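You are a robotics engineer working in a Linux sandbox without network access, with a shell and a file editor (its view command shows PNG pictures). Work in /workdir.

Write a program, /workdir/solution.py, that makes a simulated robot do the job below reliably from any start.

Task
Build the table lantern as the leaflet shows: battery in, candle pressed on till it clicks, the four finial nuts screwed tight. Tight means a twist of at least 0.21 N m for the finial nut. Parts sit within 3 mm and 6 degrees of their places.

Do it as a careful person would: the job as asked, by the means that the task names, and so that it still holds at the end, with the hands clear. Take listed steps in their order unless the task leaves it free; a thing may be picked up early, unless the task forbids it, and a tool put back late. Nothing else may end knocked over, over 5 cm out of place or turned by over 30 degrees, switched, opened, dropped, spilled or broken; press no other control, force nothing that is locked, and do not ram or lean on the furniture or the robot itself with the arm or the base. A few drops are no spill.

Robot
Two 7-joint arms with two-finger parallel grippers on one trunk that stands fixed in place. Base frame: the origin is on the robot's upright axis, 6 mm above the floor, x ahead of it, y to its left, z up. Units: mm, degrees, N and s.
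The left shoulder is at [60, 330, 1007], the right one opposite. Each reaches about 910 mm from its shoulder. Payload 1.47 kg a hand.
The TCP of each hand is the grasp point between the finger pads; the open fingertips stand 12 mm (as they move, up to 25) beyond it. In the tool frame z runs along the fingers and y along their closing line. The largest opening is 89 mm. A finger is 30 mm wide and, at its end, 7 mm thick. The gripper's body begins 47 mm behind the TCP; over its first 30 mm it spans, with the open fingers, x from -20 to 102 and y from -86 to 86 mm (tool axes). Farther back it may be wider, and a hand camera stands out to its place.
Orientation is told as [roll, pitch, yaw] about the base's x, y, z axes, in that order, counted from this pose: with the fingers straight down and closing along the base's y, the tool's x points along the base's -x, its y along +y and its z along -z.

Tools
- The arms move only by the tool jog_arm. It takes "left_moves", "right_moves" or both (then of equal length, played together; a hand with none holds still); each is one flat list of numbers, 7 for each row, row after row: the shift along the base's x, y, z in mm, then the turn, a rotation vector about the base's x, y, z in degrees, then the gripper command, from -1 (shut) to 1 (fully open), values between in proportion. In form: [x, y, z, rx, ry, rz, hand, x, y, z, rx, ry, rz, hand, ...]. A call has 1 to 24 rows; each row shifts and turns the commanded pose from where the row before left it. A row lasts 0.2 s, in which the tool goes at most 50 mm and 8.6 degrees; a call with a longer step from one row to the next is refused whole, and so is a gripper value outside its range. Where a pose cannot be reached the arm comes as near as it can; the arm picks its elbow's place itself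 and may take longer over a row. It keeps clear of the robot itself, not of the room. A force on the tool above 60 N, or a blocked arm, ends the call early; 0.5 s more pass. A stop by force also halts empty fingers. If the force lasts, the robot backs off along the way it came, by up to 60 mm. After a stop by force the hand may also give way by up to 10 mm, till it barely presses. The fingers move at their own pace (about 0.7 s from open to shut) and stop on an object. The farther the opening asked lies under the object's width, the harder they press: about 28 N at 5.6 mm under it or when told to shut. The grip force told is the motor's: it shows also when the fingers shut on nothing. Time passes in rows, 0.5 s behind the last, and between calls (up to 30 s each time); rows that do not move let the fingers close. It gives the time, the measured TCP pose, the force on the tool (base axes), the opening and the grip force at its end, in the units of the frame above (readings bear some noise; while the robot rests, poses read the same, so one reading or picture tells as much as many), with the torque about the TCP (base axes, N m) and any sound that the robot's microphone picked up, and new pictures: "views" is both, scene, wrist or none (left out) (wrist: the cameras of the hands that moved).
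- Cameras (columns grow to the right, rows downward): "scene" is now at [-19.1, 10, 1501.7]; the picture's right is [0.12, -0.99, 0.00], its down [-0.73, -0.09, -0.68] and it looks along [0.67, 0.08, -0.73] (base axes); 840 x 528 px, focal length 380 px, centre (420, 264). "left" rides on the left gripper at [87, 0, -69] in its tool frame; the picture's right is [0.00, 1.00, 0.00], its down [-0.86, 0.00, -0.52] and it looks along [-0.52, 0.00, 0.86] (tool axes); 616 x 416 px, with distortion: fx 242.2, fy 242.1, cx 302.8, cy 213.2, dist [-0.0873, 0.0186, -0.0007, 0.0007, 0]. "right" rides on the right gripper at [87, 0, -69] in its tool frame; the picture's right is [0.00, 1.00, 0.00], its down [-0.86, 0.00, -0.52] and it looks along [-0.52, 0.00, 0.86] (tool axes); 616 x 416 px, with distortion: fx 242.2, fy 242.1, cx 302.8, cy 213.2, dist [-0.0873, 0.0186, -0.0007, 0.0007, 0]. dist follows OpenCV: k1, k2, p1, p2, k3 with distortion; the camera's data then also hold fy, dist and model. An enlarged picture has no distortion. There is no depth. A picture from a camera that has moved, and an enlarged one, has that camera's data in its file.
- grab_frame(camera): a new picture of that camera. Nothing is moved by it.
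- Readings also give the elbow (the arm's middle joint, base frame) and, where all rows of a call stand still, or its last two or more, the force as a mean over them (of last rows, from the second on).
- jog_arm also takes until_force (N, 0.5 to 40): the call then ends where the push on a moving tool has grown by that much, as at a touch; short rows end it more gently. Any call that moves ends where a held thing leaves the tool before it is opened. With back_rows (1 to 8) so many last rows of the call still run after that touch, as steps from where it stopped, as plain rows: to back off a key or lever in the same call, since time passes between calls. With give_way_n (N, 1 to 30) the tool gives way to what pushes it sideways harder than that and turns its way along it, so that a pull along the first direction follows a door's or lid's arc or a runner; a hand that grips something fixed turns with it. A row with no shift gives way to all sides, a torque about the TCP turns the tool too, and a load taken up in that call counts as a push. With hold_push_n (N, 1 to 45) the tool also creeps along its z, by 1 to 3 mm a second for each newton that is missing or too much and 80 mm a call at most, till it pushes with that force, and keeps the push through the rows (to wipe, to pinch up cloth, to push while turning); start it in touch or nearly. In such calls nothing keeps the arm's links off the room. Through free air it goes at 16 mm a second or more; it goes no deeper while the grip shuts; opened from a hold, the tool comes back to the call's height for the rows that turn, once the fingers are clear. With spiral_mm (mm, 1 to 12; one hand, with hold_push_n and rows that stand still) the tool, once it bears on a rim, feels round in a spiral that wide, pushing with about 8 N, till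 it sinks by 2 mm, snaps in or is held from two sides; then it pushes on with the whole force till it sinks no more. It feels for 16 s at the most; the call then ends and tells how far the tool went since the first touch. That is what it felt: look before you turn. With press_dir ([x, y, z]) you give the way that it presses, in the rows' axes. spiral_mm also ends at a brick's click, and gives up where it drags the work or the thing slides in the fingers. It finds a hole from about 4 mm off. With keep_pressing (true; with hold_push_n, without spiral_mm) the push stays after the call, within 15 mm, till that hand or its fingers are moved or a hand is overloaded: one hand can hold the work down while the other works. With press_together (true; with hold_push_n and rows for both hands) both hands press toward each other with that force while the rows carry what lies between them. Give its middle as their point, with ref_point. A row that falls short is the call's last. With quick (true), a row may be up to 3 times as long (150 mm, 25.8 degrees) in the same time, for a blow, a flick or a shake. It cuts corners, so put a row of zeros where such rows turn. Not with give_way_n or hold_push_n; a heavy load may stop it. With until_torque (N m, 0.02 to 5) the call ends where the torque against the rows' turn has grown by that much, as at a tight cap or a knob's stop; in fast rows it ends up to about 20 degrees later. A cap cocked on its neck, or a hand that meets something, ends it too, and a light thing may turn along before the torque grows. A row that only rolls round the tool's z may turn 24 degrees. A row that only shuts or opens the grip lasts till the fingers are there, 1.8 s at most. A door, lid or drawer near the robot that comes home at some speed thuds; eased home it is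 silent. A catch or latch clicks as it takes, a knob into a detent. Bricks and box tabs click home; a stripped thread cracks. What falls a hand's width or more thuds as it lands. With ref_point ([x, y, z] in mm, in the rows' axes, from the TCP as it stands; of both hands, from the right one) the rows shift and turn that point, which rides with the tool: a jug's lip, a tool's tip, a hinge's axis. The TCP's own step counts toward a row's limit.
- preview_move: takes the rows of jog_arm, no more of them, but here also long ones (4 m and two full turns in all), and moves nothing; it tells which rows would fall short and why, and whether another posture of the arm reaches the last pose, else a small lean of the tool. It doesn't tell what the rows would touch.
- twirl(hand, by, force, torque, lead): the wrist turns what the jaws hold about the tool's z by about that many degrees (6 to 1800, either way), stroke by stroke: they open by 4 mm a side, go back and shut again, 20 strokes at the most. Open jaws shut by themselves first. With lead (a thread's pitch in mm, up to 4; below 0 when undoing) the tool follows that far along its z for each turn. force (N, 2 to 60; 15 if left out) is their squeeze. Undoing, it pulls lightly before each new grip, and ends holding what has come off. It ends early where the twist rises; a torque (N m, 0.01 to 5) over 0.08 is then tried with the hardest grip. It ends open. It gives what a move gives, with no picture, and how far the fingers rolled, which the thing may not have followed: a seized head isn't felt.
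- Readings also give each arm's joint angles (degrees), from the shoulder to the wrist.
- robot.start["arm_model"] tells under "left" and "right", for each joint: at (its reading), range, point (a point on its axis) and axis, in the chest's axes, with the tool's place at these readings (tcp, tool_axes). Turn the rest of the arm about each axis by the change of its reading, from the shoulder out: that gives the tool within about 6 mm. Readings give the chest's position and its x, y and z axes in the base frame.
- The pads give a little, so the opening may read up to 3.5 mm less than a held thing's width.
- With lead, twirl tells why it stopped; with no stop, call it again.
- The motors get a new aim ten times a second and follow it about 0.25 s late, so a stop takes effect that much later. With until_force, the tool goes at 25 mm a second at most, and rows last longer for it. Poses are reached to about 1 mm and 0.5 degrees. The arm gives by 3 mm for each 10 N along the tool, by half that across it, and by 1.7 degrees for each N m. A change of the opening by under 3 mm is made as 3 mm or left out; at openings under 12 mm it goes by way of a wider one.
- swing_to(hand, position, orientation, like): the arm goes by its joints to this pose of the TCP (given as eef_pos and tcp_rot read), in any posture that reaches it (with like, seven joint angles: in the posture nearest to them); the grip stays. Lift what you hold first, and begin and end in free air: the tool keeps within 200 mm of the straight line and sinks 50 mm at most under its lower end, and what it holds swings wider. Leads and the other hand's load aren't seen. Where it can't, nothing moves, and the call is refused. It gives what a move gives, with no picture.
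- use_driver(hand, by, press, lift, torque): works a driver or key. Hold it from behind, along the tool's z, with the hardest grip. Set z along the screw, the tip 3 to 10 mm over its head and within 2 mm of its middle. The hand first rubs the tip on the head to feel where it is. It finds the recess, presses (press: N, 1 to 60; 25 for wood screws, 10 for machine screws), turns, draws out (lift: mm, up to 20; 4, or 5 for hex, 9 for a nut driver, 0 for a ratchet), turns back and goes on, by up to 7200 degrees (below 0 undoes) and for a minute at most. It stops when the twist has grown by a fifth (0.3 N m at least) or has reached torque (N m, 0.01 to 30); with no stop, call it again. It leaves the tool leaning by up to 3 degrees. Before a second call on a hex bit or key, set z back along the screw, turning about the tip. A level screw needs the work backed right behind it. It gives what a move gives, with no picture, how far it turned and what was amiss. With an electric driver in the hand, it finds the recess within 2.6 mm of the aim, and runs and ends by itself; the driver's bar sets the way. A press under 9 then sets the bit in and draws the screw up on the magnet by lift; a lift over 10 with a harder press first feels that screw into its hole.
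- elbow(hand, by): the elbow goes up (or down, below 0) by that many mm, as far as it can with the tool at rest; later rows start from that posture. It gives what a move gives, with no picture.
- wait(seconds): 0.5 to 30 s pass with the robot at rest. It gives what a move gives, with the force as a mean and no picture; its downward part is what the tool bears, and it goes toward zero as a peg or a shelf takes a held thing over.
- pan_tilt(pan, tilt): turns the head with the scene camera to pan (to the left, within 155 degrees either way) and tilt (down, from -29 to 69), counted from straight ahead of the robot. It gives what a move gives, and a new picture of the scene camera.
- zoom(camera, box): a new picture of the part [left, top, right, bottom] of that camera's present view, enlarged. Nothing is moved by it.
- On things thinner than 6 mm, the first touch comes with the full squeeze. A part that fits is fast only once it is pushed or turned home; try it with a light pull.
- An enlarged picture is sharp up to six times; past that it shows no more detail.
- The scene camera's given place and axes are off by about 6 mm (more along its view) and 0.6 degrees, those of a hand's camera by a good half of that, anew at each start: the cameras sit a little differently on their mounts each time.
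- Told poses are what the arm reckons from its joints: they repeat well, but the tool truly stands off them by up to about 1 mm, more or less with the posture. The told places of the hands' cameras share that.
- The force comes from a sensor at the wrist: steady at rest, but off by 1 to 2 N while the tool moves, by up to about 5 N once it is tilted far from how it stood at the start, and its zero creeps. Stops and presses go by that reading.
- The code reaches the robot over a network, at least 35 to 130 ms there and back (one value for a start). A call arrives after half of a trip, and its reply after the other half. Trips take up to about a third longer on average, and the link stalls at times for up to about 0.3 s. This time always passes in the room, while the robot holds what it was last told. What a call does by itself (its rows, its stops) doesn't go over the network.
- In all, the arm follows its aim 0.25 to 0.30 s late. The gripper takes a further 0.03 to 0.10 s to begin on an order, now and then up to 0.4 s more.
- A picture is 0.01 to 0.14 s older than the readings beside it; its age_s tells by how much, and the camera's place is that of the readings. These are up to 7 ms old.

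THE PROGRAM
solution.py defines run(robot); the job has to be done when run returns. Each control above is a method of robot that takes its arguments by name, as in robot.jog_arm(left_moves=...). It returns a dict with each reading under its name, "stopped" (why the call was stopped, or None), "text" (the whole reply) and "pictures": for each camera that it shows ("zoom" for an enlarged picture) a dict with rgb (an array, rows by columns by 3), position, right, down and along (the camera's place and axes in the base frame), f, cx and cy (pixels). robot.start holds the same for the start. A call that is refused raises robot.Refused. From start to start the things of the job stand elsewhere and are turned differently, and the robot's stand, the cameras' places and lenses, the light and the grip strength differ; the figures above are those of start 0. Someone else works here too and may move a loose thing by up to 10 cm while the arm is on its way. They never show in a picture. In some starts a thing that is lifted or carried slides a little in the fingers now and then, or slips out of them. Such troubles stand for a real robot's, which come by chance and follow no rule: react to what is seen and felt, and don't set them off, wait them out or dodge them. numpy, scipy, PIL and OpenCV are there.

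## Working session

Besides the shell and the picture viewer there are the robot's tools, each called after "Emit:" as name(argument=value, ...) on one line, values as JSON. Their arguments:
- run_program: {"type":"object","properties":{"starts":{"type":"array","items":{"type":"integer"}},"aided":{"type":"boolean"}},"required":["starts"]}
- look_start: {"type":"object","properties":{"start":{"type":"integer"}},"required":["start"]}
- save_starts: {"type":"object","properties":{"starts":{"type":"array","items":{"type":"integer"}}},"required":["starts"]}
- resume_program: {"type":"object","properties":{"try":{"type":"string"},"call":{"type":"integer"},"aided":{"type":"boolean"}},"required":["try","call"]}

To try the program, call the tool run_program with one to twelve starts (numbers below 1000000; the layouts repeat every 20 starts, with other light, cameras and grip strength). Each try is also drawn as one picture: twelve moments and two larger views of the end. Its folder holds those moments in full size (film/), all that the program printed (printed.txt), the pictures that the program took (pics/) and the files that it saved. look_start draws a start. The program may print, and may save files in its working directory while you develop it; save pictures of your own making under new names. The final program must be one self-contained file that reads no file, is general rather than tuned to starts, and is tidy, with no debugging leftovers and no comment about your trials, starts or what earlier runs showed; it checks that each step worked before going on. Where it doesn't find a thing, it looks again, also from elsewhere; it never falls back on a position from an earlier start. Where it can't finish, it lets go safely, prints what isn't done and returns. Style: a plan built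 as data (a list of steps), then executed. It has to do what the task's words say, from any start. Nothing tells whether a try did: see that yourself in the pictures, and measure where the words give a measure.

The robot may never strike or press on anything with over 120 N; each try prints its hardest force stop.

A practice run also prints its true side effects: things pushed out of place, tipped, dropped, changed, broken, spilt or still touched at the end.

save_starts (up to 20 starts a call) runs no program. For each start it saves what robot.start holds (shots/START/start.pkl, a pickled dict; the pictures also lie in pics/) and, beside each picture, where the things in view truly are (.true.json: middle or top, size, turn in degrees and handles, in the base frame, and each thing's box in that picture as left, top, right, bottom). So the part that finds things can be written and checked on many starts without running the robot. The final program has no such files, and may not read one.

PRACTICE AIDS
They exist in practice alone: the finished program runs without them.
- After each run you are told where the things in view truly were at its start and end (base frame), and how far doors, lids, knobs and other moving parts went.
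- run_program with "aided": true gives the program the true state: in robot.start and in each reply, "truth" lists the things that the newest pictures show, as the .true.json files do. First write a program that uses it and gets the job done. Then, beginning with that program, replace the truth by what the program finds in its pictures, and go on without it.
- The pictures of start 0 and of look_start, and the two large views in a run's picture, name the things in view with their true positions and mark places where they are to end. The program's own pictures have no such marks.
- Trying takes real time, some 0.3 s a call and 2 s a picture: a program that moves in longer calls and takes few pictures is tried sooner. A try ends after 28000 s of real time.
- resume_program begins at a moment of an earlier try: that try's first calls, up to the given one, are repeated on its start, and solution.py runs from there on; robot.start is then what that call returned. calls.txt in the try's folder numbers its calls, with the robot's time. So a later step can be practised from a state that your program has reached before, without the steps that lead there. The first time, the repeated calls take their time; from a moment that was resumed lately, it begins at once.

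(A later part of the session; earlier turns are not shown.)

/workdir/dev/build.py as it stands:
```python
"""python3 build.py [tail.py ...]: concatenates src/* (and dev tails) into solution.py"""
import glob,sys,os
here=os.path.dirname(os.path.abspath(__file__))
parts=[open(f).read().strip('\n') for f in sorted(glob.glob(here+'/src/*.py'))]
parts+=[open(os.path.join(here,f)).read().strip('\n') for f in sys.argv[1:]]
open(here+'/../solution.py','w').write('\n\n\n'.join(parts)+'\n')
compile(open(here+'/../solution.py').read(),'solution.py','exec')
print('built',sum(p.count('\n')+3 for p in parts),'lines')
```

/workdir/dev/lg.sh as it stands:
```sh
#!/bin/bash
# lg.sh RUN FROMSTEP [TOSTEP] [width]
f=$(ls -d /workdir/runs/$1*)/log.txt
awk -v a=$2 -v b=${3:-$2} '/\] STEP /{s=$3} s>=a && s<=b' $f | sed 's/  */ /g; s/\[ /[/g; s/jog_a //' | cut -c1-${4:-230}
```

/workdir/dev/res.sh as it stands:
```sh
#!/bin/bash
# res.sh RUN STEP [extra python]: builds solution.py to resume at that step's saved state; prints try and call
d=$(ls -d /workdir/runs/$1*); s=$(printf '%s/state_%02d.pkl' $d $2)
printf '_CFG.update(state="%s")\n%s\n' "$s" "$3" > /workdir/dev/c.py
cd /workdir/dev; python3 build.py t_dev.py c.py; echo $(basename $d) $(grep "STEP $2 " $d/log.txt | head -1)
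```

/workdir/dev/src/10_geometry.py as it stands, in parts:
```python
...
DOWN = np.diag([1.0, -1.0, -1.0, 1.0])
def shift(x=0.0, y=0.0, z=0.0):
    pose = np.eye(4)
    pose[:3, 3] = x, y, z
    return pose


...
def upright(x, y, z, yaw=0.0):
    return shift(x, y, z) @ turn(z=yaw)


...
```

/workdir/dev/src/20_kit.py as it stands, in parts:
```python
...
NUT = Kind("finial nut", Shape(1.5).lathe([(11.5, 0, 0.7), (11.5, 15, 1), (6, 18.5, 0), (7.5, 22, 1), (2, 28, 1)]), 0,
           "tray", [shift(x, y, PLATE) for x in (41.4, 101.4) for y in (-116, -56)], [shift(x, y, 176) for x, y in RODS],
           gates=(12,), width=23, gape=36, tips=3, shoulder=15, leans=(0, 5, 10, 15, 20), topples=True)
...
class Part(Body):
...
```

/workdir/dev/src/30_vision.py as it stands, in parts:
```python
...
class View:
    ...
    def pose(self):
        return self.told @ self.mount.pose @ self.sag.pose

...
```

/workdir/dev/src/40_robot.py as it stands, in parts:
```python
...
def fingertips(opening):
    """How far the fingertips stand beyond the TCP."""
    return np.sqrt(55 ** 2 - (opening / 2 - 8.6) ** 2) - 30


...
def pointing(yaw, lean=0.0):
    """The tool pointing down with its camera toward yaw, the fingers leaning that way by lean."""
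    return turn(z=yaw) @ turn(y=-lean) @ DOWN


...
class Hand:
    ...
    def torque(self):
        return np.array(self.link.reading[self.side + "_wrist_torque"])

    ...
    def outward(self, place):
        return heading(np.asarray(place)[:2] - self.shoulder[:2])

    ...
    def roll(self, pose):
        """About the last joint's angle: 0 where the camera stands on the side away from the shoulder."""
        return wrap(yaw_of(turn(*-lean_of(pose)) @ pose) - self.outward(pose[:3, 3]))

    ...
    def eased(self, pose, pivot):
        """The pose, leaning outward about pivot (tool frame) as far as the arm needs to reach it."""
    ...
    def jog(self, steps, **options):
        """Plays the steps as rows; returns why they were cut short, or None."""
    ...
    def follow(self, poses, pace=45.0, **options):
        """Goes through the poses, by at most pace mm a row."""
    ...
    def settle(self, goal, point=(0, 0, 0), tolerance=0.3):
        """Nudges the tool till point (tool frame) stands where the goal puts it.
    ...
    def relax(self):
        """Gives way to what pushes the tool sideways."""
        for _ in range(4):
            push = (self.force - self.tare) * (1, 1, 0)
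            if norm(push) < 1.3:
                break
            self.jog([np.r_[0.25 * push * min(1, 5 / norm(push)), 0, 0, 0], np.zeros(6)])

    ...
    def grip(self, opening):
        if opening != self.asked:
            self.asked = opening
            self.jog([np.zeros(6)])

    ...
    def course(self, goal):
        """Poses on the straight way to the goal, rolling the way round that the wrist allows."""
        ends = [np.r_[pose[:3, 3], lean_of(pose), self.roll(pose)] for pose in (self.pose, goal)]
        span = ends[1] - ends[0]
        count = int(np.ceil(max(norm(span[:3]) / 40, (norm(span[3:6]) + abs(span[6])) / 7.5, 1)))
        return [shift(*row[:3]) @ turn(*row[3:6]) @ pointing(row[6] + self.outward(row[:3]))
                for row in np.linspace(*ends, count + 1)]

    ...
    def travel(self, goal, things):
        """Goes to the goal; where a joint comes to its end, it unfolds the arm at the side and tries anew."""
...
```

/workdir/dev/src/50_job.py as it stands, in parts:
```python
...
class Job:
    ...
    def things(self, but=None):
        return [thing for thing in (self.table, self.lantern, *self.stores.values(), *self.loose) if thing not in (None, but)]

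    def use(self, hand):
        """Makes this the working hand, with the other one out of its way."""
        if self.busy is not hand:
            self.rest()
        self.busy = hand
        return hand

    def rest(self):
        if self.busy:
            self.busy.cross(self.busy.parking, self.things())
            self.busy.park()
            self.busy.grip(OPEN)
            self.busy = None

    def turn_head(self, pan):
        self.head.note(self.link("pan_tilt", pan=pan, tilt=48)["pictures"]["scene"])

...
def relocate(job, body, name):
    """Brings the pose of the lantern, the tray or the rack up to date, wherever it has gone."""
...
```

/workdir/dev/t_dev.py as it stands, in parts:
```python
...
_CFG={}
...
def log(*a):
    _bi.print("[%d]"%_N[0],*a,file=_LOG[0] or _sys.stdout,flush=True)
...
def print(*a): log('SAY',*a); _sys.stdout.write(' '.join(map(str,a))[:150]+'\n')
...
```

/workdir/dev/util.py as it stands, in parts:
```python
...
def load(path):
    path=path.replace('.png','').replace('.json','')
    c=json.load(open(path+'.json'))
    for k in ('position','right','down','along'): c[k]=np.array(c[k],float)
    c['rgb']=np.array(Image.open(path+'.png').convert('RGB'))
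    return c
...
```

View /tmp/m.png

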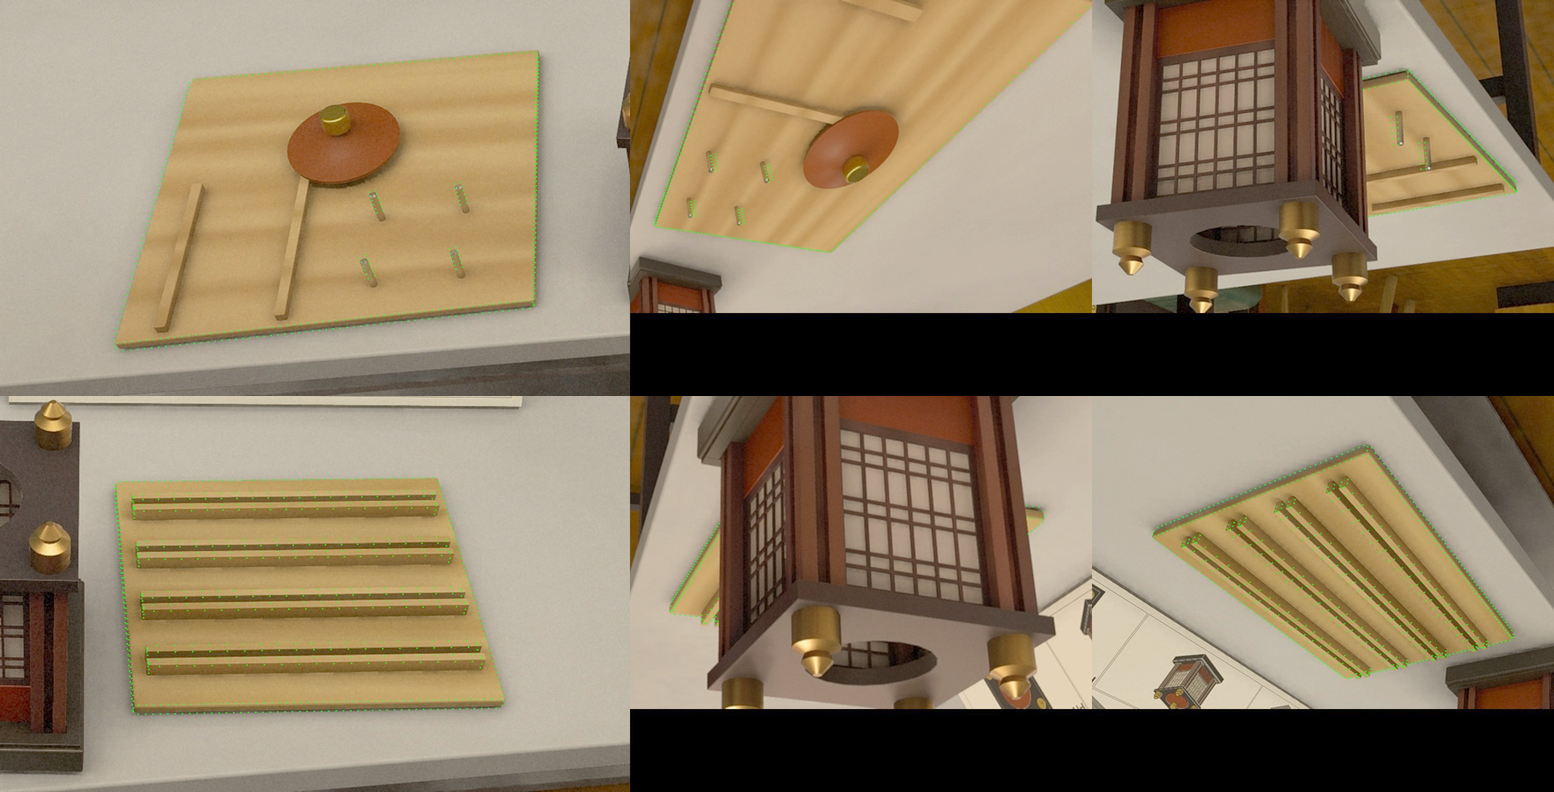

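```bash
cd /workdir; grep -hE 'twists|stroke|pressed|inspect (fin|bat|can)' runs/035*/log.txt | cut -c1-170; dev/lg.sh 035_start17 19 19 220 | tail -75 | grep -v ' fit \|track'
```

```text
[174] pressed [-2.7  1.5 11.2] []
[183] inspect battery [ 0.12 -0.09  0.87 -0.29 -0.28  0.02]
[190] inspect battery [ 0.17 -0.07  0.86 -0.24 -0.43  0.01]
[215] pressed [-3.1  3.7 50.3] []
[225] inspect battery [-0.35  0.41  0.79 -0.12 -0.43 -0.02]
[225] STEP 4 candle pressed on t 316.1 cpu 32 real 305
[256] inspect candle [ 0.04 -0.18  1.38  0.   -0.02  0.02]
[263] inspect candle [ 0.06 -0.18  1.38  0.01  0.01  0.  ]
[270] pressed [ 0.4 -0.1 -0.2] ['snap']
[276] inspect candle [-0.21 -0.02  0.23  0.   -0.02  0.  ]
[783] inspect finial nut [-0.02  0.13  6.9  -0.35 -0.08  0.29]
[789] inspect finial nut [-0.03  0.13  6.94 -0.19  0.05  0.02]
[792]   . twirl l 1 [0. 0. 0.] {'by': 1800, 'force': 20, 'torque': 0.12, 'lead': 1.0} t 1117.7 [655.7, -1.0, 947.2] [-0.2, 0.3, -20.2] F [1.6, -1.3, 0.8] w 34.4 fingers r
[793]   . twirl l 1 [0. 0. 0.] {'by': 1800, 'force': 20, 'torque': 0.12, 'lead': 1.0} t 1187.1 [656.1, -0.8, 943.8] [0.5, 0.5, -10.9] F [1.5, -0.4, 0.7] w 34.4 fingers ro
[794]   . twirl l 1 [0. 0. 0.] {'by': 1800, 'force': 20, 'torque': 0.12, 'lead': 1.0} t 1206.7 [655.4, -0.5, 943.8] [-0.2, -0.6, 151.1] F [1.4, -1.1, 0.0] w 34.4 fingers 
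[829] twists [0.   0.18 0.22 0.18 0.18 0.21 0.15 0.21 0.17 0.16 0.17 0.1  0.09 0.07 0.07 0.11 0.1 ]
[837] stroke 0.27 0.27
[847] inspect finial nut [-0.05  0.48  1.04 -0.14 -0.06 -0.05]
[888] inspect finial nut [-0.46  0.61  7.01  0.21 -0.05  0.22]
[894] inspect finial nut [-0.47  0.52  6.98  0.26  0.02 -0.05]
[898]   . twirl l 1 [0. 0. 0.] {'by': 1800, 'force': 20, 'torque': 0.12, 'lead': 1.0} t 1370.5 [654.3, 103.2, 947.1] [-0.2, 0.6, -9.2] F [1.7, -1.0, 0.4] w 35.1 fingers r
[899]   . twirl l 1 [0. 0. 0.] {'by': 1800, 'force': 20, 'torque': 0.12, 'lead': 1.0} t 1438.3 [654.7, 102.9, 944.3] [0.4, 0.3, -9.5] F [1.9, -0.7, 0.4] w 35.1 fingers ro
[900]   . twirl l 1 [0. 0. 0.] {'by': 1800, 'force': 20, 'torque': 0.12, 'lead': 1.0} t 1457.9 [654.8, 102.8, 944.0] [-0.3, -0.6, 152.4] F [1.8, -0.8, 0.7] w 35.1 fingers
[935] twists [0.   0.04 0.18 0.24 0.13 0.12 0.17 0.16 0.03 0.08 0.06 0.02 0.1  0.18 0.21 0.15 0.17]
[940] stroke 0.27 0.27
[950] inspect finial nut [-0.07 -0.04  0.79 -0.07  0.14 -0.09]
[989] inspect finial nut [-0.36 -0.    7.06 -0.28 -0.37  0.16]
[995] inspect finial nut [-0.38 -0.05  7.09 -0.44 -0.43 -0.03]
[999]   . twirl l 1 [0. 0. 0.] {'by': 1800, 'force': 20, 'torque': 0.12, 'lead': 1.0} t 1616.9 [552.5, -2.5, 948.3] [-0.1, -1.1, -40.3] F [1.8, -1.1, 1.0] w 35.1 fingers 
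[1000]   . twirl l 1 [0. 0. 0.] {'by': 1800, 'force': 20, 'torque': 0.12, 'lead': 1.0} t 1693.5 [552.9, -1.9, 945.7] [-1.2, -0.5, 17.1] F [1.9, -0.7, 0.6] w 35.1 fingers 
[1034] twists [0.   0.09 0.09 0.07 0.06 0.   0.1  0.11 0.19 0.2  0.22 0.16 0.19 0.16 0.15 0.2  0.17]
[1039] stroke 0.27 0.27
[1049] inspect finial nut [-0.47  0.08  1.13 -0.02 -0.13  0.1 ]
[1079] inspect finial nut [-0.69  0.51  7.16  0.14 -0.28 -0.  ]
[1085] inspect finial nut [-0.74  0.54  7.09  0.21 -0.25  0.01]
[1088]   . twirl l 1 [0. 0. 0.] {'by': 1800, 'force': 20, 'torque': 0.12, 'lead': 1.0} t 1842.8 [550.9, 102.2, 948.2] [0.3, 0.6, -10.3] F [1.6, -0.5, 0.4] w 35.1 fingers 
[1089]   . twirl l 1 [0. 0. 0.] {'by': 1800, 'force': 20, 'torque': 0.12, 'lead': 1.0} t 1911.7 [550.5, 103.6, 944.8] [0.8, 0.6, -11.4] F [2.0, -0.8, 0.2] w 35.1 fingers 
[1090]   . twirl l 1 [0. 0. 0.] {'by': 1800, 'force': 20, 'torque': 0.12, 'lead': 1.0} t 1931.4 [550.1, 103.7, 944.9] [-0.4, -0.3, 145.4] F [1.7, -0.5, 0.6] w 34.9 finger
[1124] twists [0.   0.12 0.14 0.25 0.08 0.18 0.14 0.04 0.05 0.   0.06 0.08 0.13 0.2  0.16 0.2  0.21]
[1129] stroke 0.27 0.27
[1139] inspect finial nut [-0.87  0.36  0.96  0.06 -0.02  0.17]
[212] pressed [-1.8  1.3  9.3] []
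[220] inspect battery [ 0.25 -0.27  3.44  0.05 -0.68  0.02]
[227] inspect battery [ 0.29 -0.24  3.48  0.11 -0.74  0.  ]
[252] pressed [-1.9  1.8 48.7] []
[262] inspect battery [-0.25  0.33  0.87 -0.39 -0.49 -0.01]
[262] STEP 4 candle pressed on t 396.2 cpu 37 real 370
[300] inspect candle [-0.56 -0.02  1.28 -0.02 -0.06  0.03]
[307] inspect candle [-0.55 -0.04  1.25 -0.04 -0.04 -0.  ]
[327] pressed [-2.3  2.2 22.9] ['snap']
[337] inspect candle [-0.2  -0.03  0.06 -0.03 -0.05  0.01]
[855] inspect finial nut [ 0.    0.52  6.99 -0.23  0.16  0.  ]
[861] inspect finial nut [ 0.01  0.43  6.97 -0.23  0.13 -0.01]
[864]   . twirl l 1 [0. 0. 0.] {'by': 1800, 'force': 20, 'torque': 0.12, 'lead': 1.0} t 1267.0 [625.0, -53.5, 942.3] [0.6, -0.3, -19.8] F [-0.4, -0.4, 0.3] w 34.3 fingers
[865]   . twirl l 1 [0. 0. 0.] {'by': 1800, 'force': 20, 'torque': 0.12, 'lead': 1.0} t 1343.1 [624.3, -53.4, 939.2] [-0.3, -0.9, 39.1] F [-0.1, -0.6, 0.3] w 34.3 fingers
[902] twists [0.   0.07 0.1  0.12 0.15 0.17 0.17 0.16 0.07 0.11 0.05 0.1  0.11 0.05 0.11 0.14 0.22]
[908] stroke 0.27 0.27
[918] inspect finial nut [-0.02  0.41  1.05 -0.16  0.12  0.04]
[952] inspect finial nut [-0.34  0.46  6.93 -0.24 -0.06  0.02]
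[958] inspect finial nut [-0.31  0.46  6.93 -0.14 -0.07  0.02]
[962]   . twirl l 1 [0. 0. 0.] {'by': 1800, 'force': 20, 'torque': 0.12, 'lead': 1.0} t 1507.0 [623.6, 50.7, 941.0] [0.8, 0.2, -20.5] F [-0.5, -0.6, -0.2] w 35.4 fingers 
[963]   . twirl l 1 [0. 0. 0.] {'by': 1800, 'force': 20, 'torque': 0.12, 'lead': 1.0} t 1566.0 [623.8, 50.7, 937.9] [0.1, -0.4, -21.1] F [-0.5, -0.1, -0.2] w 35.4 fingers
[964]   . twirl l 1 [0. 0. 0.] {'by': 1800, 'force': 20, 'torque': 0.12, 'lead': 1.0} t 1599.4 [623.6, 51.1, 937.6] [-0.3, -0.1, 127.7] F [-0.3, -0.4, 0.1] w 35.4 fingers
[998] twists [0.   0.11 0.13 0.21 0.09 0.1  0.15 0.08 0.07 0.08 0.13 0.19 0.14 0.18 0.13 0.2  0.14]
[1003] stroke 0.27 0.27
[1013] inspect finial nut [ 0.05  0.39  0.71 -0.23 -0.05 -0.01]
[1041] inspect finial nut [-0.3   0.12  6.95 -0.22 -0.03 -0.1 ]
[1047] inspect finial nut [-0.24  0.14  6.97 -0.3  -0.21 -0.03]
[1050]   . twirl l 1 [0. 0. 0.] {'by': 1800, 'force': 20, 'torque': 0.12, 'lead': 1.0} t 1751.1 [520.3, -54.0, 942.3] [0.2, -0.6, -30.2] F [-0.4, -0.3, 0.1] w 34.3 finger
[1051]   . twirl l 1 [0. 0. 0.] {'by': 1800, 'force': 20, 'torque': 0.12, 'lead': 1.0} t 1828.1 [521.2, -53.7, 939.1] [-0.5, -0.4, 27.2] F [-0.4, -0.1, -0.1] w 34.3 finge
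[1085] twists [0.   0.1  0.2  0.17 0.2  0.2  0.08 0.03 0.12 0.13 0.05 0.11 0.08 0.09 0.17 0.11 0.25]
[1092] stroke 0.27 0.27
[1102] inspect finial nut [-0.38  0.09  1.   -0.11  0.    0.08]
[1141] inspect finial nut [-0.54  0.36  7.06  0.09 -0.09 -0.05]
[1147] inspect finial nut [-0.52  0.38  7.04  0.01 -0.08 -0.02]
[1151]   . twirl l 1 [0. 0. 0.] {'by': 1800, 'force': 20, 'torque': 0.12, 'lead': 1.0} t 1999.2 [519.1, 50.0, 941.5] [0.6, 0.5, -10.0] F [-0.1, -0.4, 0.1] w 35.4 fingers 
[1152]   . twirl l 1 [0. 0. 0.] {'by': 1800, 'force': 20, 'torque': 0.12, 'lead': 1.0} t 2075.5 [519.3, 50.1, 938.9] [0.8, 0.0, 25.4] F [-0.1, -0.3, -0.1] w 35.7 fingers 
[1187] twists [0.   0.23 0.21 0.09 0.09 0.11 0.05 0.08 0.1  0.13 0.18 0.11 0.24 0.17 0.19 0.13 0.24]
[1192] stroke 0.27 0.24
[1197] stroke 0.24 0.24
[1207] inspect finial nut [-0.77  0.22  1.17 -0.11 -0.27  0.11]
[924] . l 18 [-1.3 0.4 -81.4] {'until_force': 5} t 1407.8 [693.9, 199.2, 772.7] [0.0, 0.2, -178.9] F [-0.4, -0.4, 0.1] w 36.0 
[925] . l 1 [0. 0. 0.] t 1408.7 [694.1, 199.2, 773.0] [0.0, 0.2, -178.9] F [-0.4, -0.6, 0.1] w 36.0 
[926] . l 2 [0.6 0.4 -0.1] t 1409.7 [695.0, 199.4, 772.8] [0.0, 0.2, -178.9] F [-0.6, -0.3, 0.1] w 36.0 
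[927] . l 1 [0. 0. 0.] t 1410.8 [694.9, 199.4, 772.6] [0.0, 0.2, -178.9] F [-0.5, -0.4, 0.1] w 22.8 
[928] . l 3 [0. 0. 14.] t 1412.1 [695.1, 199.5, 787.0] [-0.1, 0.2, -178.9] F [-0.7, -0.4, -0.6] w 22.8 
[929] . l 12 [-71.8 -149.3 198.6] t 1415.3 [623.1, 50.4, 985.8] [0.1, -0.1, 150.3] F [-0.4, -0.5, -0.2] w 22.8 
[933] best nut 1 sup 0.78 [0.81 0.62 0.61] moved [0.26 -0.61 0.36 -0.25 -0.34 -0. ]
[934] . l 9 [0.4 -0.3 -21.5] {'until_force': 5} t 1419.7 [622.9, 50.7, 963.1] [0.0, -0.1, 150.4] F [-0.4, -0.3, -0.2] w 22.8 
[938] best nut 1 sup 0.80 [0.8 0.63 0.37] moved [0.03 0.24 -0.16 -0.01 0.1 0. ]
[939] . l 3 [0.4 0.2 -10.4] {'until_force': 5} t 1423.0 [623.1, 50.4, 952.9] [-0.2, 0.3, 149.9] F [-0.6, -0.5, -0.3] w 22.8 
[940] . l 1 [0. 0. 0.] t 1423.9 [623.2, 50.3, 953.3] [-0.2, 0.3, 149.9] F [-0.6, -0.5, -0.3] w 22.8 
[941] . l 2 [0. 0.3 -0.1] t 1425.0 [623.4, 51.5, 952.9] [-0.2, 0.3, 149.9] F [-0.6, -0.6, -0.3] w 22.8 
[942] . l 2 [-0.1 -0.4 0.1] t 1426.1 [623.4, 50.4, 952.7] [-0.2, 0.3, 149.9] F [-0.5, -0.6, -0.4] w 22.8 
[943] . l 2 [-0.1 0.2 0.2] t 1427.2 [623.3, 50.4, 952.8] [-0.2, 0.3, 149.9] F [-0.5, -0.7, -0.4] w 22.8 
[944] . l 2 [-0. 0.2 0.2] t 1428.4 [623.4, 51.6, 953.6] [-0.5, 0.1, 149.9] F [-0.3, -0.4, -0.4] w 22.8 
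[945] . l 2 [-0.1 -0.6 -0.3] t 1429.4 [623.3, 50.2, 953.5] [-0.6, 0.1, 149.9] F [-0.3, -0.4, -0.6] w 22.8 
[945] aimed [0.23 -0.31 15.39 0.38 0.15 -0.29]
[946] . l 9 [0. 0. -13.] {'until_force': 3.5} t 1431.8 [623.2, 50.8, 944.7] [-0.6, 0.1, 149.9] F [-0.7, -0.4, 0.2] w 22.8 STOP 9 (left hand): on the row's line, as far along as the tool got
[946] lower 3 [-0.15 0.16 6.59 0.38 0.15 -0.29] [-0.4 0. 0.8]
[947] . l 1 [0. 0. 0.] t 1432.9 [623.2, 50.8, 944.7] [-0.6, 0.1, 149.9] F [-0.7, -0.4, 0.1] w 36.0 
[948] . l 3 [0. 0. 44.1] t 1434.2 [623.0, 50.3, 987.9] [-0.6, 0.1, 149.9] F [-0.6, -0.3, -0.6] w 36.0 
[952] best nut 4 sup 0.80 [0.82 0.83 0.67] moved [-0.11 0.5 6.31 -0.24 -0.06 0. ]
[952] inspect finial nut [-0.34 0.46 6.93 -0.24 -0.06 0.02]
[953] . l 2 [0.7 -0.1 -3.9] t 1437.5 [624.1, 50.4, 984.7] [0.1, 0.1, 150.4] F [-0.3, -0.6, 0.2] w 36.0 
[954] . l 1 [0. 0. 5.] t 1438.4 [624.2, 50.3, 989.5] [0.1, 0.1, 150.4] F [-0.5, -0.5, 0.1] w 36.0 
[958] best nut 4 sup 0.81 [0.83 0.84 0.69] moved [-0.52 0.2 6.89 -0.14 -0.07 0. ]
[958] inspect finial nut [-0.31 0.46 6.93 -0.14 -0.07 0.02]
[959] . l 14 [-0.4 -0.2 -45.1] {'until_force': 5} t 1444.0 [623.3, 50.4, 945.0] [0.1, 0.0, 150.4] F [-0.5, -0.5, 0.3] w 36.0 
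[960] . l 1 [0. 0. 0.] t 1444.9 [623.3, 50.4, 945.4] [0.1, 0.1, 150.4] F [-0.4, -0.4, 0.2] w 36.0 
[961] . l 2 [0.2 -0.1 -0.7] t 1446.0 [624.0, 50.2, 944.2] [0.1, 0.1, 150.4] F [-0.4, -0.5, 0.2] w 36.0 
[962] . twirl l 1 [0. 0. 0.] {'by': 1800, 'force': 20, 'torque': 0.12, 'lead': 1.0} t 1507.0 [623.6, 50.7, 941.0] [0.8, 0.2, -20.5] F [-0.5, -0.6, -0.2] w 35.4 fingers rolled: 1070.0 | strokes: 7
[963] . twirl l 1 [0. 0. 0.] {'by': 1800, 'force': 20, 'torque': 0.12, 'lead': 1.0} t 1566.0 [623.8, 50.7, 937.9] [0.1, -0.4, -21.1] F [-0.5, -0.1, -0.2] w 35.4 fingers rolled: 900.0 | strokes: 6
[964] . twirl l 1 [0. 0. 0.] {'by': 1800, 'force': 20, 'torque': 0.12, 'lead': 1.0} t 1599.4 [623.6, 51.1, 937.6] [-0.3, -0.1, 127.7] F [-0.3, -0.4, 0.1] w 35.4 fingers rolled: 201.0 | strokes: 4 | stopped: the twist at 
[965] . l 13 [0. 0. 0.] t 1602.7 [623.6, 51.1, 937.5] [-0.1, -0.2, -156.5] F [-0.3, -0.5, -0.2] w 35.4 
[966] . l 1 [0. 0. 0.] t 1603.8 [623.8, 51.0, 937.6] [-0.1, -0.2, -156.5] F [-0.2, -0.5, 0.2] w 22.8 
[967] . l 3 [0. 0. 0.] t 1605.0 [623.8, 51.0, 937.6] [-0.1, -0.2, -159.0] F [-0.2, -0.7, -0.2] w 22.8 
[968] . l 3 [0. 0. 0.] t 1606.3 [623.8, 51.0, 937.6] [-0.1, -0.2, -161.8] F [-0.3, -0.5, -0.1] w 22.8 
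[969] . l 3 [0. 0. 0.] t 1607.6 [623.9, 51.0, 937.6] [-0.1, -0.2, -165.0] F [-0.1, -0.3, -0.1] w 22.8 
[970] . l 3 [0. 0. 0.] t 1608.9 [623.9, 51.0, 937.5] [-0.1, -0.2, -168.0] F [-0.3, -0.6, -0.1] w 22.8 
[975] . l 3 [0. 0. 0.] t 1612.8 [623.9, 51.0, 937.5] [-0.1, -0.2, -171.0] F [-0.1, -0.5, -0.1] w 22.8 
[976] . l 3 [0. 0. 0.] t 1614.1 [624.0, 51.0, 937.5] [-0.1, -0.1, -174.1] F [-0.7, -0.6, -0.1] w 22.8 
[977] . l 3 [0. 0. 0.] t 1615.4 [624.1, 51.0, 937.5] [-0.1, -0.1, -177.1] F [-0.2, -0.9, 0.0] w 22.8 
[978] . l 3 [0. 0. 0.] t 1616.7 [623.7, 51.0, 937.5] [-0.1, -0.1, 179.6] F [-1.5, 0.0, 0.6] w 22.8 
[983] . l 3 [0. 0. 0.] t 1620.4 [623.8, 51.0, 937.5] [-0.1, -0.1, 177.0] F [-0.2, -0.2, -0.3] w 22.4 
[984] . l 3 [0. 0. 0.] t 1621.7 [623.8, 51.0, 937.5] [-0.1, -0.1, 173.8] F [-0.3, -0.2, -0.3] w 22.4 
[985] . l 3 [0. 0. 0.] t 1623.0 [623.8, 51.0, 937.5] [-0.1, -0.1, 170.8] F [-0.3, -0.9, -0.1] w 22.4 
[986] . l 3 [0. 0. 0.] t 1624.3 [623.8, 51.0, 937.5] [-0.1, -0.1, 167.8] F [-0.6, -0.7, -0.1] w 22.4 
[991] . l 3 [0. 0. 0.] t 1627.9 [623.8, 51.0, 937.5] [-0.1, -0.1, 165.2] F [-0.4, -0.9, -0.2] w 22.8 
[992] . l 3 [0. 0. 0.] t 1629.2 [623.9, 51.0, 937.5] [-0.1, -0.1, 162.2] F [-0.4, -0.6, 0.0] w 22.8 
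[993] . l 3 [0. 0. 0.] t 1630.5 [623.9, 51.0, 937.5] [-0.1, -0.1, 159.1] F [-0.5, -0.7, -0.4] w 22.8 
[994] . l 3 [0. 0. 0.] t 1631.8 [623.9, 51.0, 937.5] [-0.1, -0.1, 155.9] F [-0.5, -0.5, -0.4] w 22.4 
[998] twists [0. 0.11 0.13 0.21 0.09 0.1 0.15 0.08 0.07 0.08 0.13 0.19 0.14 0.18 0.13 0.2 0.14]
[999] . l 1 [0. 0. 0.] t 1635.3 [623.9, 51.0, 937.5] [-0.1, -0.1, 155.7] F [-0.3, -0.4, -0.4] w 35.7 
[1000] . l 13 [0. 0. 0.] t 1638.6 [623.5, 51.2, 937.7] [0.0, -0.1, -156.4] F [-0.5, -0.4, -0.4] w 35.7 
[1001] . l 1 [0. 0. 0.] t 1639.7 [623.7, 51.2, 937.7] [0.0, -0.1, -156.4] F [-0.7, -0.7, 0.4] w 22.4 
[1002] . l 8 [0. 0. 0.] {'until_torque': 0.27} t 1640.7 [623.8, 51.2, 937.7] [0.0, -0.1, -158.0] F [-0.2, -0.6, 0.0] w 22.4 STOP 2 (left hand): the torque grew by the amount asked; the commanded pose is now the measured 
[1003] . l 1 [0. 0. 0.] t 1641.6 [623.8, 51.2, 937.7] [0.0, -0.1, -165.0] F [-0.3, -0.8, -0.4] w 22.8 
[1003] stroke 0.27 0.27
[1004] . l 1 [0. 0. 0.] t 1642.6 [623.8, 51.2, 937.7] [0.0, -0.1, -165.5] F [-0.5, -0.6, -0.3] w 36.0 
[1009] . l 3 [0. 0. 50.8] t 1646.5 [623.6, 51.3, 988.1] [0.0, -0.1, -165.5] F [-0.1, 0.0, -0.7] w 36.0 
[1013] best nut 4 sup 0.77 [0.79 0.78 0.61] moved [-0.64 0.24 0.1 -0.23 -0.05 0. ]
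[1013] inspect finial nut [0.05 0.39 0.71 -0.23 -0.05 -0.01]
```

```bash
cd /workdir; cat dev/c.py; ls runs | tail -12; grep -v '\]   \. jog' runs/034_start14/log.txt | cut -c1-330 | head -50
```

```text
def _exp(job):
    h=job.use('left'); h.asked=36
    job.link('pan_tilt',pan=-120,tilt=-20); job.link('grab_frame',camera='right')
    P0=h.pose
    def ang():
        for to in (70,0,120,-60):
            b=h.roll(h.pose)-to; h.jog([np.r_[0,0,0,b/12*h.pose[:3,2]]]*12+[np.zeros(6)])
            r=job.link('grab_frame',camera='left')
            a=[(t['name'][-4:],t['yaw'],t['centre'][:2]) for t in r['truth'] if t['centre'][2]>925 or 'base' in t['name']]
            if len(a)>1: break
        return a
    c0=np.array(ang()[0][2])
    def home(extra=np.eye(4)):
        c=np.array(ang()[0][2])-c0
        g=shift(*P0[:3,3]+(*c,0))@pointing(h.outward(P0[:3,3])+70)
        h.follow(h.course(g)[1:]+[g@extra]); h.settle(g@extra); h.tare=h.force
    def meas(tag):
        h.grip(36); log(tag,ang(),job.link.sounds)
    def rows(d,n): return [np.r_[0,0,0,0,0,-d]]*n
    def slow(n=16,**o):
        t0=h.torque[2]; h.grip(0); h.relax(); tw=[]
        for i in range(n):
            h.jog(rows(3,1)+rows(0,1),**o); tw.append(h.torque[2]-t0)
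        log(np.array(tw),h.opening)
    r=job.link('twirl',hand='left',by=300,force=60,torque=0.3,lead=1.0); log(r['text'][-150:]); meas('twirl')
    for tag,extra in (('high',shift(z=-9)),('tiltx',turn(x=4)),('tilty',shift(z=-1)@turn(y=6))):
        home(extra); slow(); meas(tag)
    home(shift(x=15)); slow(ref_point=(-15*h.pose[:3,0]).tolist(),n=6); meas('edge')
    for d,n in ((8,16),(8,16),(23,7),(23,7),(23,7)):
        home(); h.grip(0); h.relax(); h.jog(rows(d,n)); meas(f'{d} {n}')
    home(turn(x=4)); h.grip(0); h.relax(); h.jog(rows(8,16)); meas('tilt 8')
_CFG.update(state="/workdir/runs/030_start14/state_18.pkl",until=0,pre=_exp)
030_start16
030_start17
030_start18
030_start19
030_start7
030_start8
031_start14
032_start14
033_start14
034_start14
035_start16
035_start17
[651]   . twirl l 1 [0. 0. 0.] {'by': 300, 'force': 60, 'torque': 0.3, 'lead': 1.0} t 1131.4 [638.8, -22.2, 949.6] [-0.3, 0.8, 99.1] F [0.3, 0.4, -0.4] w 35.3 fingers rolled: 300.0 | strokes: 3
[651] : [0.1, -0.1, 1007.0]
chest axes: [[1.0, 0.0, 0.0], [0.0, 1.0, 0.0], [0.0, 0.0, 1.0]]
head pan, tilt: [-119.9, -19.9]
fingers rolled: 300.0
strokes: 3
[653] twirl [('base', -86.0, [584.0, 27.0]), (' nut', -123.0, [639.0, -22.0])] []
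[684] [ 0.06  0.09  0.1   0.1   0.12  0.1  -0.03  0.11  0.1   0.11  0.12  0.11  0.09  0.1   0.1   0.1 ] 14.8
[687] high [('base', -86.0, [584.0, 26.0]), (' nut', -123.0, [639.0, -22.0])] []
[712] [0.02 0.13 0.18 0.22 0.19 0.19 0.17 0.15 0.13 0.12 0.08 0.   0.06 0.02 0.05 0.06] 22.7
[715] tiltx [('base', -86.0, [584.0, 27.0]), (' nut', -124.0, [639.0, -22.0])] []
[737] [0.14 0.11 0.13 0.18 0.19 0.18 0.19 0.14 0.13 0.12 0.06 0.07 0.04 0.01 0.1  0.17] 22.4
[740] tilty [('base', -87.0, [584.0, 27.0]), (' nut', -124.0, [639.0, -22.0])] []
[751] [0.12 0.18 0.12 0.18 0.01 0.01] 0.0
[754] edge [('base', -89.0, [577.0, 26.0]), (' nut', -127.0, [630.0, -26.0])] []
[764] 8 16 [('base', -89.0, [577.0, 26.0]), (' nut', -127.0, [630.0, -25.0])] []
[782] 8 16 [('base', -89.0, [578.0, 26.0]), (' nut', -127.0, [631.0, -25.0])] []
[797] 23 7 [('base', -88.0, [578.0, 27.0]), (' nut', -127.0, [632.0, -24.0])] []
[817] 23 7 [('base', -88.0, [578.0, 27.0]), (' nut', -127.0, [632.0, -24.0])] []
[835] 23 7 [('base', -89.0, [578.0, 27.0]), (' nut', -127.0, [631.0, -24.0])] []
[847] tilt 8 [('base', -88.0, [577.0, 28.0]), (' nut', -127.0, [631.0, -22.0])] []
[847] SAY The lantern is built.
[847] END t 1380.6 cpu 1 real 381
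```

```bash
cd /workdir; grep -h 'twirl' runs/035_start17/log.txt | sed 's/.*} t//' | cut -c1-420; grep -hE 'lower 3|nut \(8' -B1 runs/035_start17/log.txt | grep jog | sed 's/  */ /g'| cut -c1-150
```

```text
 1267.0 [625.0, -53.5, 942.3] [0.6, -0.3, -19.8] F [-0.4, -0.4, 0.3] w 34.3 fingers rolled: 1070.0 | strokes: 7
 1343.1 [624.3, -53.4, 939.2] [-0.3, -0.9, 39.1] F [-0.1, -0.6, 0.3] w 34.3 fingers rolled: 1028.0 | strokes: 8 | stopped: the twist at the wrist rose to the torque asked for
 1507.0 [623.6, 50.7, 941.0] [0.8, 0.2, -20.5] F [-0.5, -0.6, -0.2] w 35.4 fingers rolled: 1070.0 | strokes: 7
 1566.0 [623.8, 50.7, 937.9] [0.1, -0.4, -21.1] F [-0.5, -0.1, -0.2] w 35.4 fingers rolled: 900.0 | strokes: 6
 1599.4 [623.6, 51.1, 937.6] [-0.3, -0.1, 127.7] F [-0.3, -0.4, 0.1] w 35.4 fingers rolled: 201.0 | strokes: 4 | stopped: the twist at the wrist rose to the torque asked for
 1751.1 [520.3, -54.0, 942.3] [0.2, -0.6, -30.2] F [-0.4, -0.3, 0.1] w 34.3 fingers rolled: 1080.0 | strokes: 7
 1828.1 [521.2, -53.7, 939.1] [-0.5, -0.4, 27.2] F [-0.4, -0.1, -0.1] w 34.3 fingers rolled: 1028.0 | strokes: 8 | stopped: the twist at the wrist rose to the torque asked for
 1999.2 [519.1, 50.0, 941.5] [0.6, 0.5, -10.0] F [-0.1, -0.4, 0.1] w 35.4 fingers rolled: 1060.0 | strokes: 7
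 2075.5 [519.3, 50.1, 938.9] [0.8, 0.0, 25.4] F [-0.1, -0.3, -0.1] w 35.7 fingers rolled: 1058.0 | strokes: 8 | stopped: the twist at the wrist rose to the torque asked for
[826] . jog_a l 10 [ 126.7 90.1 -110.6] t 1167.1 [697.3, 138.7, 854.2] [-0.1, 0.0, 151.4] F [-0.3, -0.5, 0.9] w 35.7 
[849] . jog_a l 8 [ 0. 0. -12.] {'until_force': 3.5} t 1192.1 [624.3, -52.7, 945.3] [-0.2, 0.0, 150.7] F [0.1, 0.0, 0.4] w 22.4 STOP 8 (left hand): on
[919] . jog_a l 12 [ 71.5 252.5 -135. ] t 1400.7 [696.3, 199.4, 854.2] [0.0, 0.3, -178.4] F [-0.5, -0.3, 0.1] w 36.0 
[946] . jog_a l 9 [ 0. 0. -13.] {'until_force': 3.5} t 1431.8 [623.2, 50.8, 944.7] [-0.6, 0.1, 149.9] F [-0.7, -0.4, 0.2] w 22.8 STOP 9 (left hand): o
[1014] . jog_a l 12 [ 131.9 90. -133.6] t 1651.9 [755.9, 141.9, 854.3] [-0.2, 4.8, 151.2] F [-0.5, -0.2, 0.1] w 36.0 
[1035] . jog_a l 8 [ 0. 0. -12.] {'until_force': 3.5} t 1676.0 [518.8, -53.0, 945.8] [-0.5, 5.2, 150.1] F [-0.4, -0.4, 0.2] w 22.4 STOP 8 (left hand):
[1103] . jog_a l 14 [ 234.3 254. -134.8] t 1883.9 [754.5, 200.0, 853.0] [-0.1, 0.0, -178.6] F [-0.5, 0.0, -0.7] w 36.0 
[1130] . jog_a l 8 [ 0. 0. -12.] {'until_force': 3.5} t 1913.8 [519.9, 50.4, 951.5] [-0.3, 0.4, 150.1] F [-0.4, -0.2, 0.5] w 22.8 STOP 5 (left hand): 
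[1132] . jog_a l 7 [ 0. 0. -11.] {'until_force': 3.5} t 1918.2 [519.8, 49.9, 951.5] [-0.3, 0.3, 150.1] F [-0.6, 0.0, 0.7] w 22.8 STOP 4 (left hand): o
[1135] . jog_a l 4 [ 0. 0. -8.] {'until_force': 3.5} t 1923.6 [518.4, 50.7, 945.2] [-0.3, 0.4, 150.1] F [-0.2, -0.1, 0.2] w 22.8 STOP 4 (left hand): o
```

```bash
cd /workdir; cat > /tmp/tq.py <<'E'
import pickle,sys,glob,numpy as np
for run in sys.argv[1:]:
    f=open(glob.glob('/workdir/runs/%s*/rec.pkl'%run)[0],'rb'); R=[]
    while True:
        try: n,k,r=pickle.load(f); r.pop('pictures',None); R.append((n,k,r))
        except EOFError: break
    for i,(n,k,r) in enumerate(R):
        if 'until_torque' in k:
            s='left' if 'left_moves' in k else 'right'
            print(run,i,[R[j][2][s+'_wrist_torque'][2] for j in range(i-3,i+3)],r[s+'_finger_force'],r['stopped'])
E
python3 /tmp/tq.py 035_start16 035_start17
cat > /tmp/x.py <<'E'
def _exp(job):
    h=job.hands[0]; r=job.hands[1]
    job.rest(); r.follow(r.course(shift(*r.pose[:3,3])@pointing(20,0))[1:])
    def rows(d,n): return [np.r_[0,0,0,0,0,-d]]*n
    for idx in (1,3,0):
        job.turn_head(0); job.watchers=job.watchers[:1]
        seat=NUT.seats[idx]; part=Part(NUT,job.lantern.pose@seat)
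        job.use(h); hold=inv(shift(z=4)@DOWN@shift(z=-fingertips(36)))
        g=upright(*part.place,h.outward(part.place)+50)@inv(hold)
        h.grip(36); h.travel(h.eased(shift(z=45)@g,hold[:3,3]),job.things()); relocate(job,job.lantern,'l')
        part.pose=job.lantern.pose@seat; g=upright(*part.place,h.outward(part.place)+50)@inv(hold)
        h.follow([g],5,until_force=5); h.settle(g); h.tare=h.force
        job.link('pan_tilt',pan=-120,tilt=-20); job.link('grab_frame',camera='right')
        def ang():
            h.grip(36)
            for to in (50,0,120,-60):
                h.jog(rows((h.roll(h.pose)-to)/12,12)+[np.zeros(6)])
                r=job.link('grab_frame',camera='left')
                a=[(t['name'][-4:],t['yaw']) for t in r['truth'] if ('nut' in t['name'] and norm(np.array(t['centre'][:2])-g[:2,3])<25) or 'base' in t['name']]
                if any(n==' nut' for n,_ in a): break
            return a
        log('EXP',idx,'as left',ang())
        for k in range(2):
            h.grip(0); h.relax(); h.jog(rows(8,8)); log('EXP stroke',ang())
        h.grip(0); h.relax(); h.jog(rows(-8,8)); log('EXP undone',ang())
        for k in range(3):
            t0=h.torque[2]; h.grip(0); h.relax(); tw=[]
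            for i in range(10):
                h.jog(rows(3,1)+rows(0,2)); tw.append(h.torque[2]-t0)
                if tw[-1]>0.09: break
            log('EXP',np.array(tw),ang())
            if tw[-1]>0.09: break
        for q in (0.15,0.21):
            h.grip(0); h.relax(); s=h.jog(rows(3,12),until_torque=q); log('EXP until',q,s,ang())
_CFG.update(until=0,pre=_exp)
E
dev/res.sh 035_start17 22 "$(cat /tmp/x.py)"
```

```text
035_start16 836 [-0.03, -0.03, -0.05, -0.11, 0.22, 0.01] 27.9 stopped in row 3 (left hand): the torque grew by the amount asked; the commanded pose is now the measured one
035_start16 939 [0.01, 0.01, 0.02, -0.08, 0.22, 0.01] 28.0 stopped in row 3 (left hand): the torque grew by the amount asked; the commanded pose is now the measured one
035_start16 1038 [0.02, 0.02, 0.02, -0.12, 0.22, 0.02] 28.2 stopped in row 6 (left hand): the torque grew by the amount asked; the commanded pose is now the measured one
035_start16 1128 [0.03, 0.02, 0.06, -0.06, 0.23, 0.02] 28.2 stopped in row 3 (left hand): the torque grew by the amount asked; the commanded pose is now the measured one
035_start17 907 [-0.02, -0.01, -0.02, -0.13, 0.22, -0.02] 27.8 stopped in row 3 (left hand): the torque grew by the amount asked; the commanded pose is now the measured one
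035_start17 1002 [-0.02, -0.02, -0.01, -0.14, 0.22, -0.02] 27.9 stopped in row 2 (left hand): the torque grew by the amount asked; the commanded pose is now the measured one
035_start17 1091 [0.06, 0.03, -0.06, -0.13, 0.23, -0.03] 27.8 stopped in row 3 (left hand): the torque grew by the amount asked; the commanded pose is now the measured one
035_start17 1191 [-0.03, -0.03, 0.06, 0.07, 0.11, -0.03] 28.0 None
035_start17 1196 [-0.03, -0.03, -0.08, -0.13, 0.12, -0.03] 27.7 stopped in row 2 (left hand): the torque grew by the amount asked; the commanded pose is now the measured one
built 1971 lines
035_start17 [1207] STEP 22 roof t 2138.6 cpu 123 real 3166
```

Emit:
resume_program(try="035_start17", call=1207, aided=true)

```text
start 17: the program ran to its end; ended at 2452 s after 219 calls; force stops 0; side effects: none; picture: runs/036_start17/film.png
truly, at the start (base frame, mm): lantern base middle [826.0, -8.0, 829.0], turned -84.0 degrees; lantern battery middle [770.0, 271.0, 756.0], turned -89.0 degrees; grooved post middle [615.0, 223.0, 815.0], turned -89.0 degrees; skirt board middle [575.0, -228.0, 763.0], turned -87.0 degrees; lattice panel middle [582.0, -351.0, 795.0], turned -87.0 degrees; grooved post middle [617.0, 158.0, 815.0], turned -89.0 degrees; skirt board middle [625.0, -225.0, 763.0], turned -87.0 degrees; lattice panel middle [632.0, -348.0, 795.0], turned -87.0 degrees; grooved post middle [550.0, 222.0, 815.0], turned -89.0 degrees; skirt board middle [675.0, -221.0, 763.0], turned -87.0 degrees; lattice panel middle [682.0, -345.0, 795.0], turned -87.0 degrees; grooved post middle [552.0, 157.0, 815.0], turned -89.0 degrees; skirt board middle [725.0, -218.0, 763.0], turned -87.0 degrees; lattice panel middle [732.0,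 -342.0, 795.0], turned -87.0 degrees; top frame middle [593.0, 331.0, 758.0], turned -89.0 degrees; lantern roof middle [743.0, 358.0, 767.0], turned -89.0 degrees
truly, at the end (base frame, mm): lantern base middle [572.0, -1.0, 829.0], turned -89.0 degrees; grooved post middle [520.0, 50.0, 831.0], turned -89.0 degrees; skirt board middle [624.0, 0.0, 783.0], turned -90.0 degrees; lattice panel middle [623.0, -1.0, 851.0], turned 90.0 degrees; grooved post middle [520.0, -54.0, 831.0], turned -89.0 degrees; lattice panel middle [572.0, 51.0, 851.0], turned 1.0 degrees; grooved post middle [624.0, 51.0, 831.0], turned -90.0 degrees; grooved post middle [624.0, -52.0, 831.0], turned -89.0 degrees; skirt board middle [520.0, -2.0, 783.0], turned -89.0 degrees; lattice panel middle [520.0, -2.0, 851.0], turned 90.0 degrees; top frame middle [572.0, -1.0, 906.0], turned -90.0 degrees; finial nut middle [623.0, 51.0, 926.0], turned -126.0 degrees; finial nut middle [624.0, -53.0, 926.0], turned -96.0 degrees; finial nut middle [519.0, 50.0, 926.0], turned -125.0 degrees; finial nut middle [520.0, -54.0, 926.0], turned -97.0 degrees; panel rack middle [653.0, -285.0, 746.0], turned -86.0 degrees
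The lantern is built.
```

```bash
cd /workdir; grep -E 'EXP|Trace|Error' runs/036*/log.txt | cut -c1-220
```

```text
[1232] EXP 1 as left [('base', -89.0), (' nut', -128.0)]
[1237] EXP stroke [('base', -89.0), (' nut', -129.0)]
[1242] EXP stroke [('base', -89.0), (' nut', -129.0)]
[1248] EXP undone [('base', -89.0), (' nut', -75.0)]
[1263] EXP [0.02 0.   0.01 0.03 0.01 0.01 0.02 0.01 0.   0.02] [('base', -89.0), (' nut', -105.0)]
[1272] EXP [0.01 0.   0.02 0.02 0.1 ] [('base', -89.0), (' nut', -119.0)]
[1277] EXP until 0.15 stopped in row 3 (left hand): the torque grew by the amount asked; the commanded pose is now the measured one [('base', -89.0), (' nut', -124.0)]
[1286] EXP until 0.21 stopped in row 3 (left hand): the torque grew by the amount asked; the commanded pose is now the measured one [('base', -89.0), (' nut', -126.0)]
[1297] EXP 3 as left [('base', -89.0), (' nut', -129.0)]
[1302] EXP stroke [('base', -89.0), (' nut', -129.0)]
[1307] EXP stroke [('base', -89.0), (' nut', -129.0)]
[1314] EXP undone [('base', -89.0), (' nut', -80.0)]
[1328] EXP [0.03 0.02 0.02 0.02 0.01 0.03 0.03 0.03 0.03 0.02] [('base', -89.0), (' nut', -110.0)]
[1340] EXP [ 0.   -0.02 -0.04  0.03  0.07  0.09  0.07  0.14] [('base', -89.0), (' nut', -122.0)]
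[1345] EXP until 0.15 stopped in row 2 (left hand): the torque grew by the amount asked; the commanded pose is now the measured one [('base', -89.0), (' nut', -124.0)]
[1350] EXP until 0.21 stopped in row 2 (left hand): the torque grew by the amount asked; the commanded pose is now the measured one [('base', -89.0), (' nut', -125.0)]
[1366] EXP 0 as left [('base', -89.0), (' nut', -95.0)]
[1371] EXP stroke [('base', -89.0), (' nut', -98.0)]
[1379] EXP stroke [('base', -89.0), (' nut', -98.0)]
[1388] EXP undone [('base', -89.0), (' nut', -37.0)]
[1402] EXP [0.02 0.   0.02 0.01 0.01 0.03 0.   0.02 0.03 0.03] [('base', -89.0), (' nut', -67.0)]
[1416] EXP [0.   0.01 0.02 0.   0.01 0.01 0.07 0.09 0.1 ] [('base', -89.0), (' nut', -90.0)]
[1421] EXP until 0.15 stopped in row 3 (left hand): the torque grew by the amount asked; the commanded pose is now the measured one [('base', -89.0), (' nut', -95.0)]
[1426] EXP until 0.21 stopped in row 3 (left hand): the torque grew by the amount asked; the commanded pose is now the measured one [('base', -89.0), (' nut', -96.0)]
```

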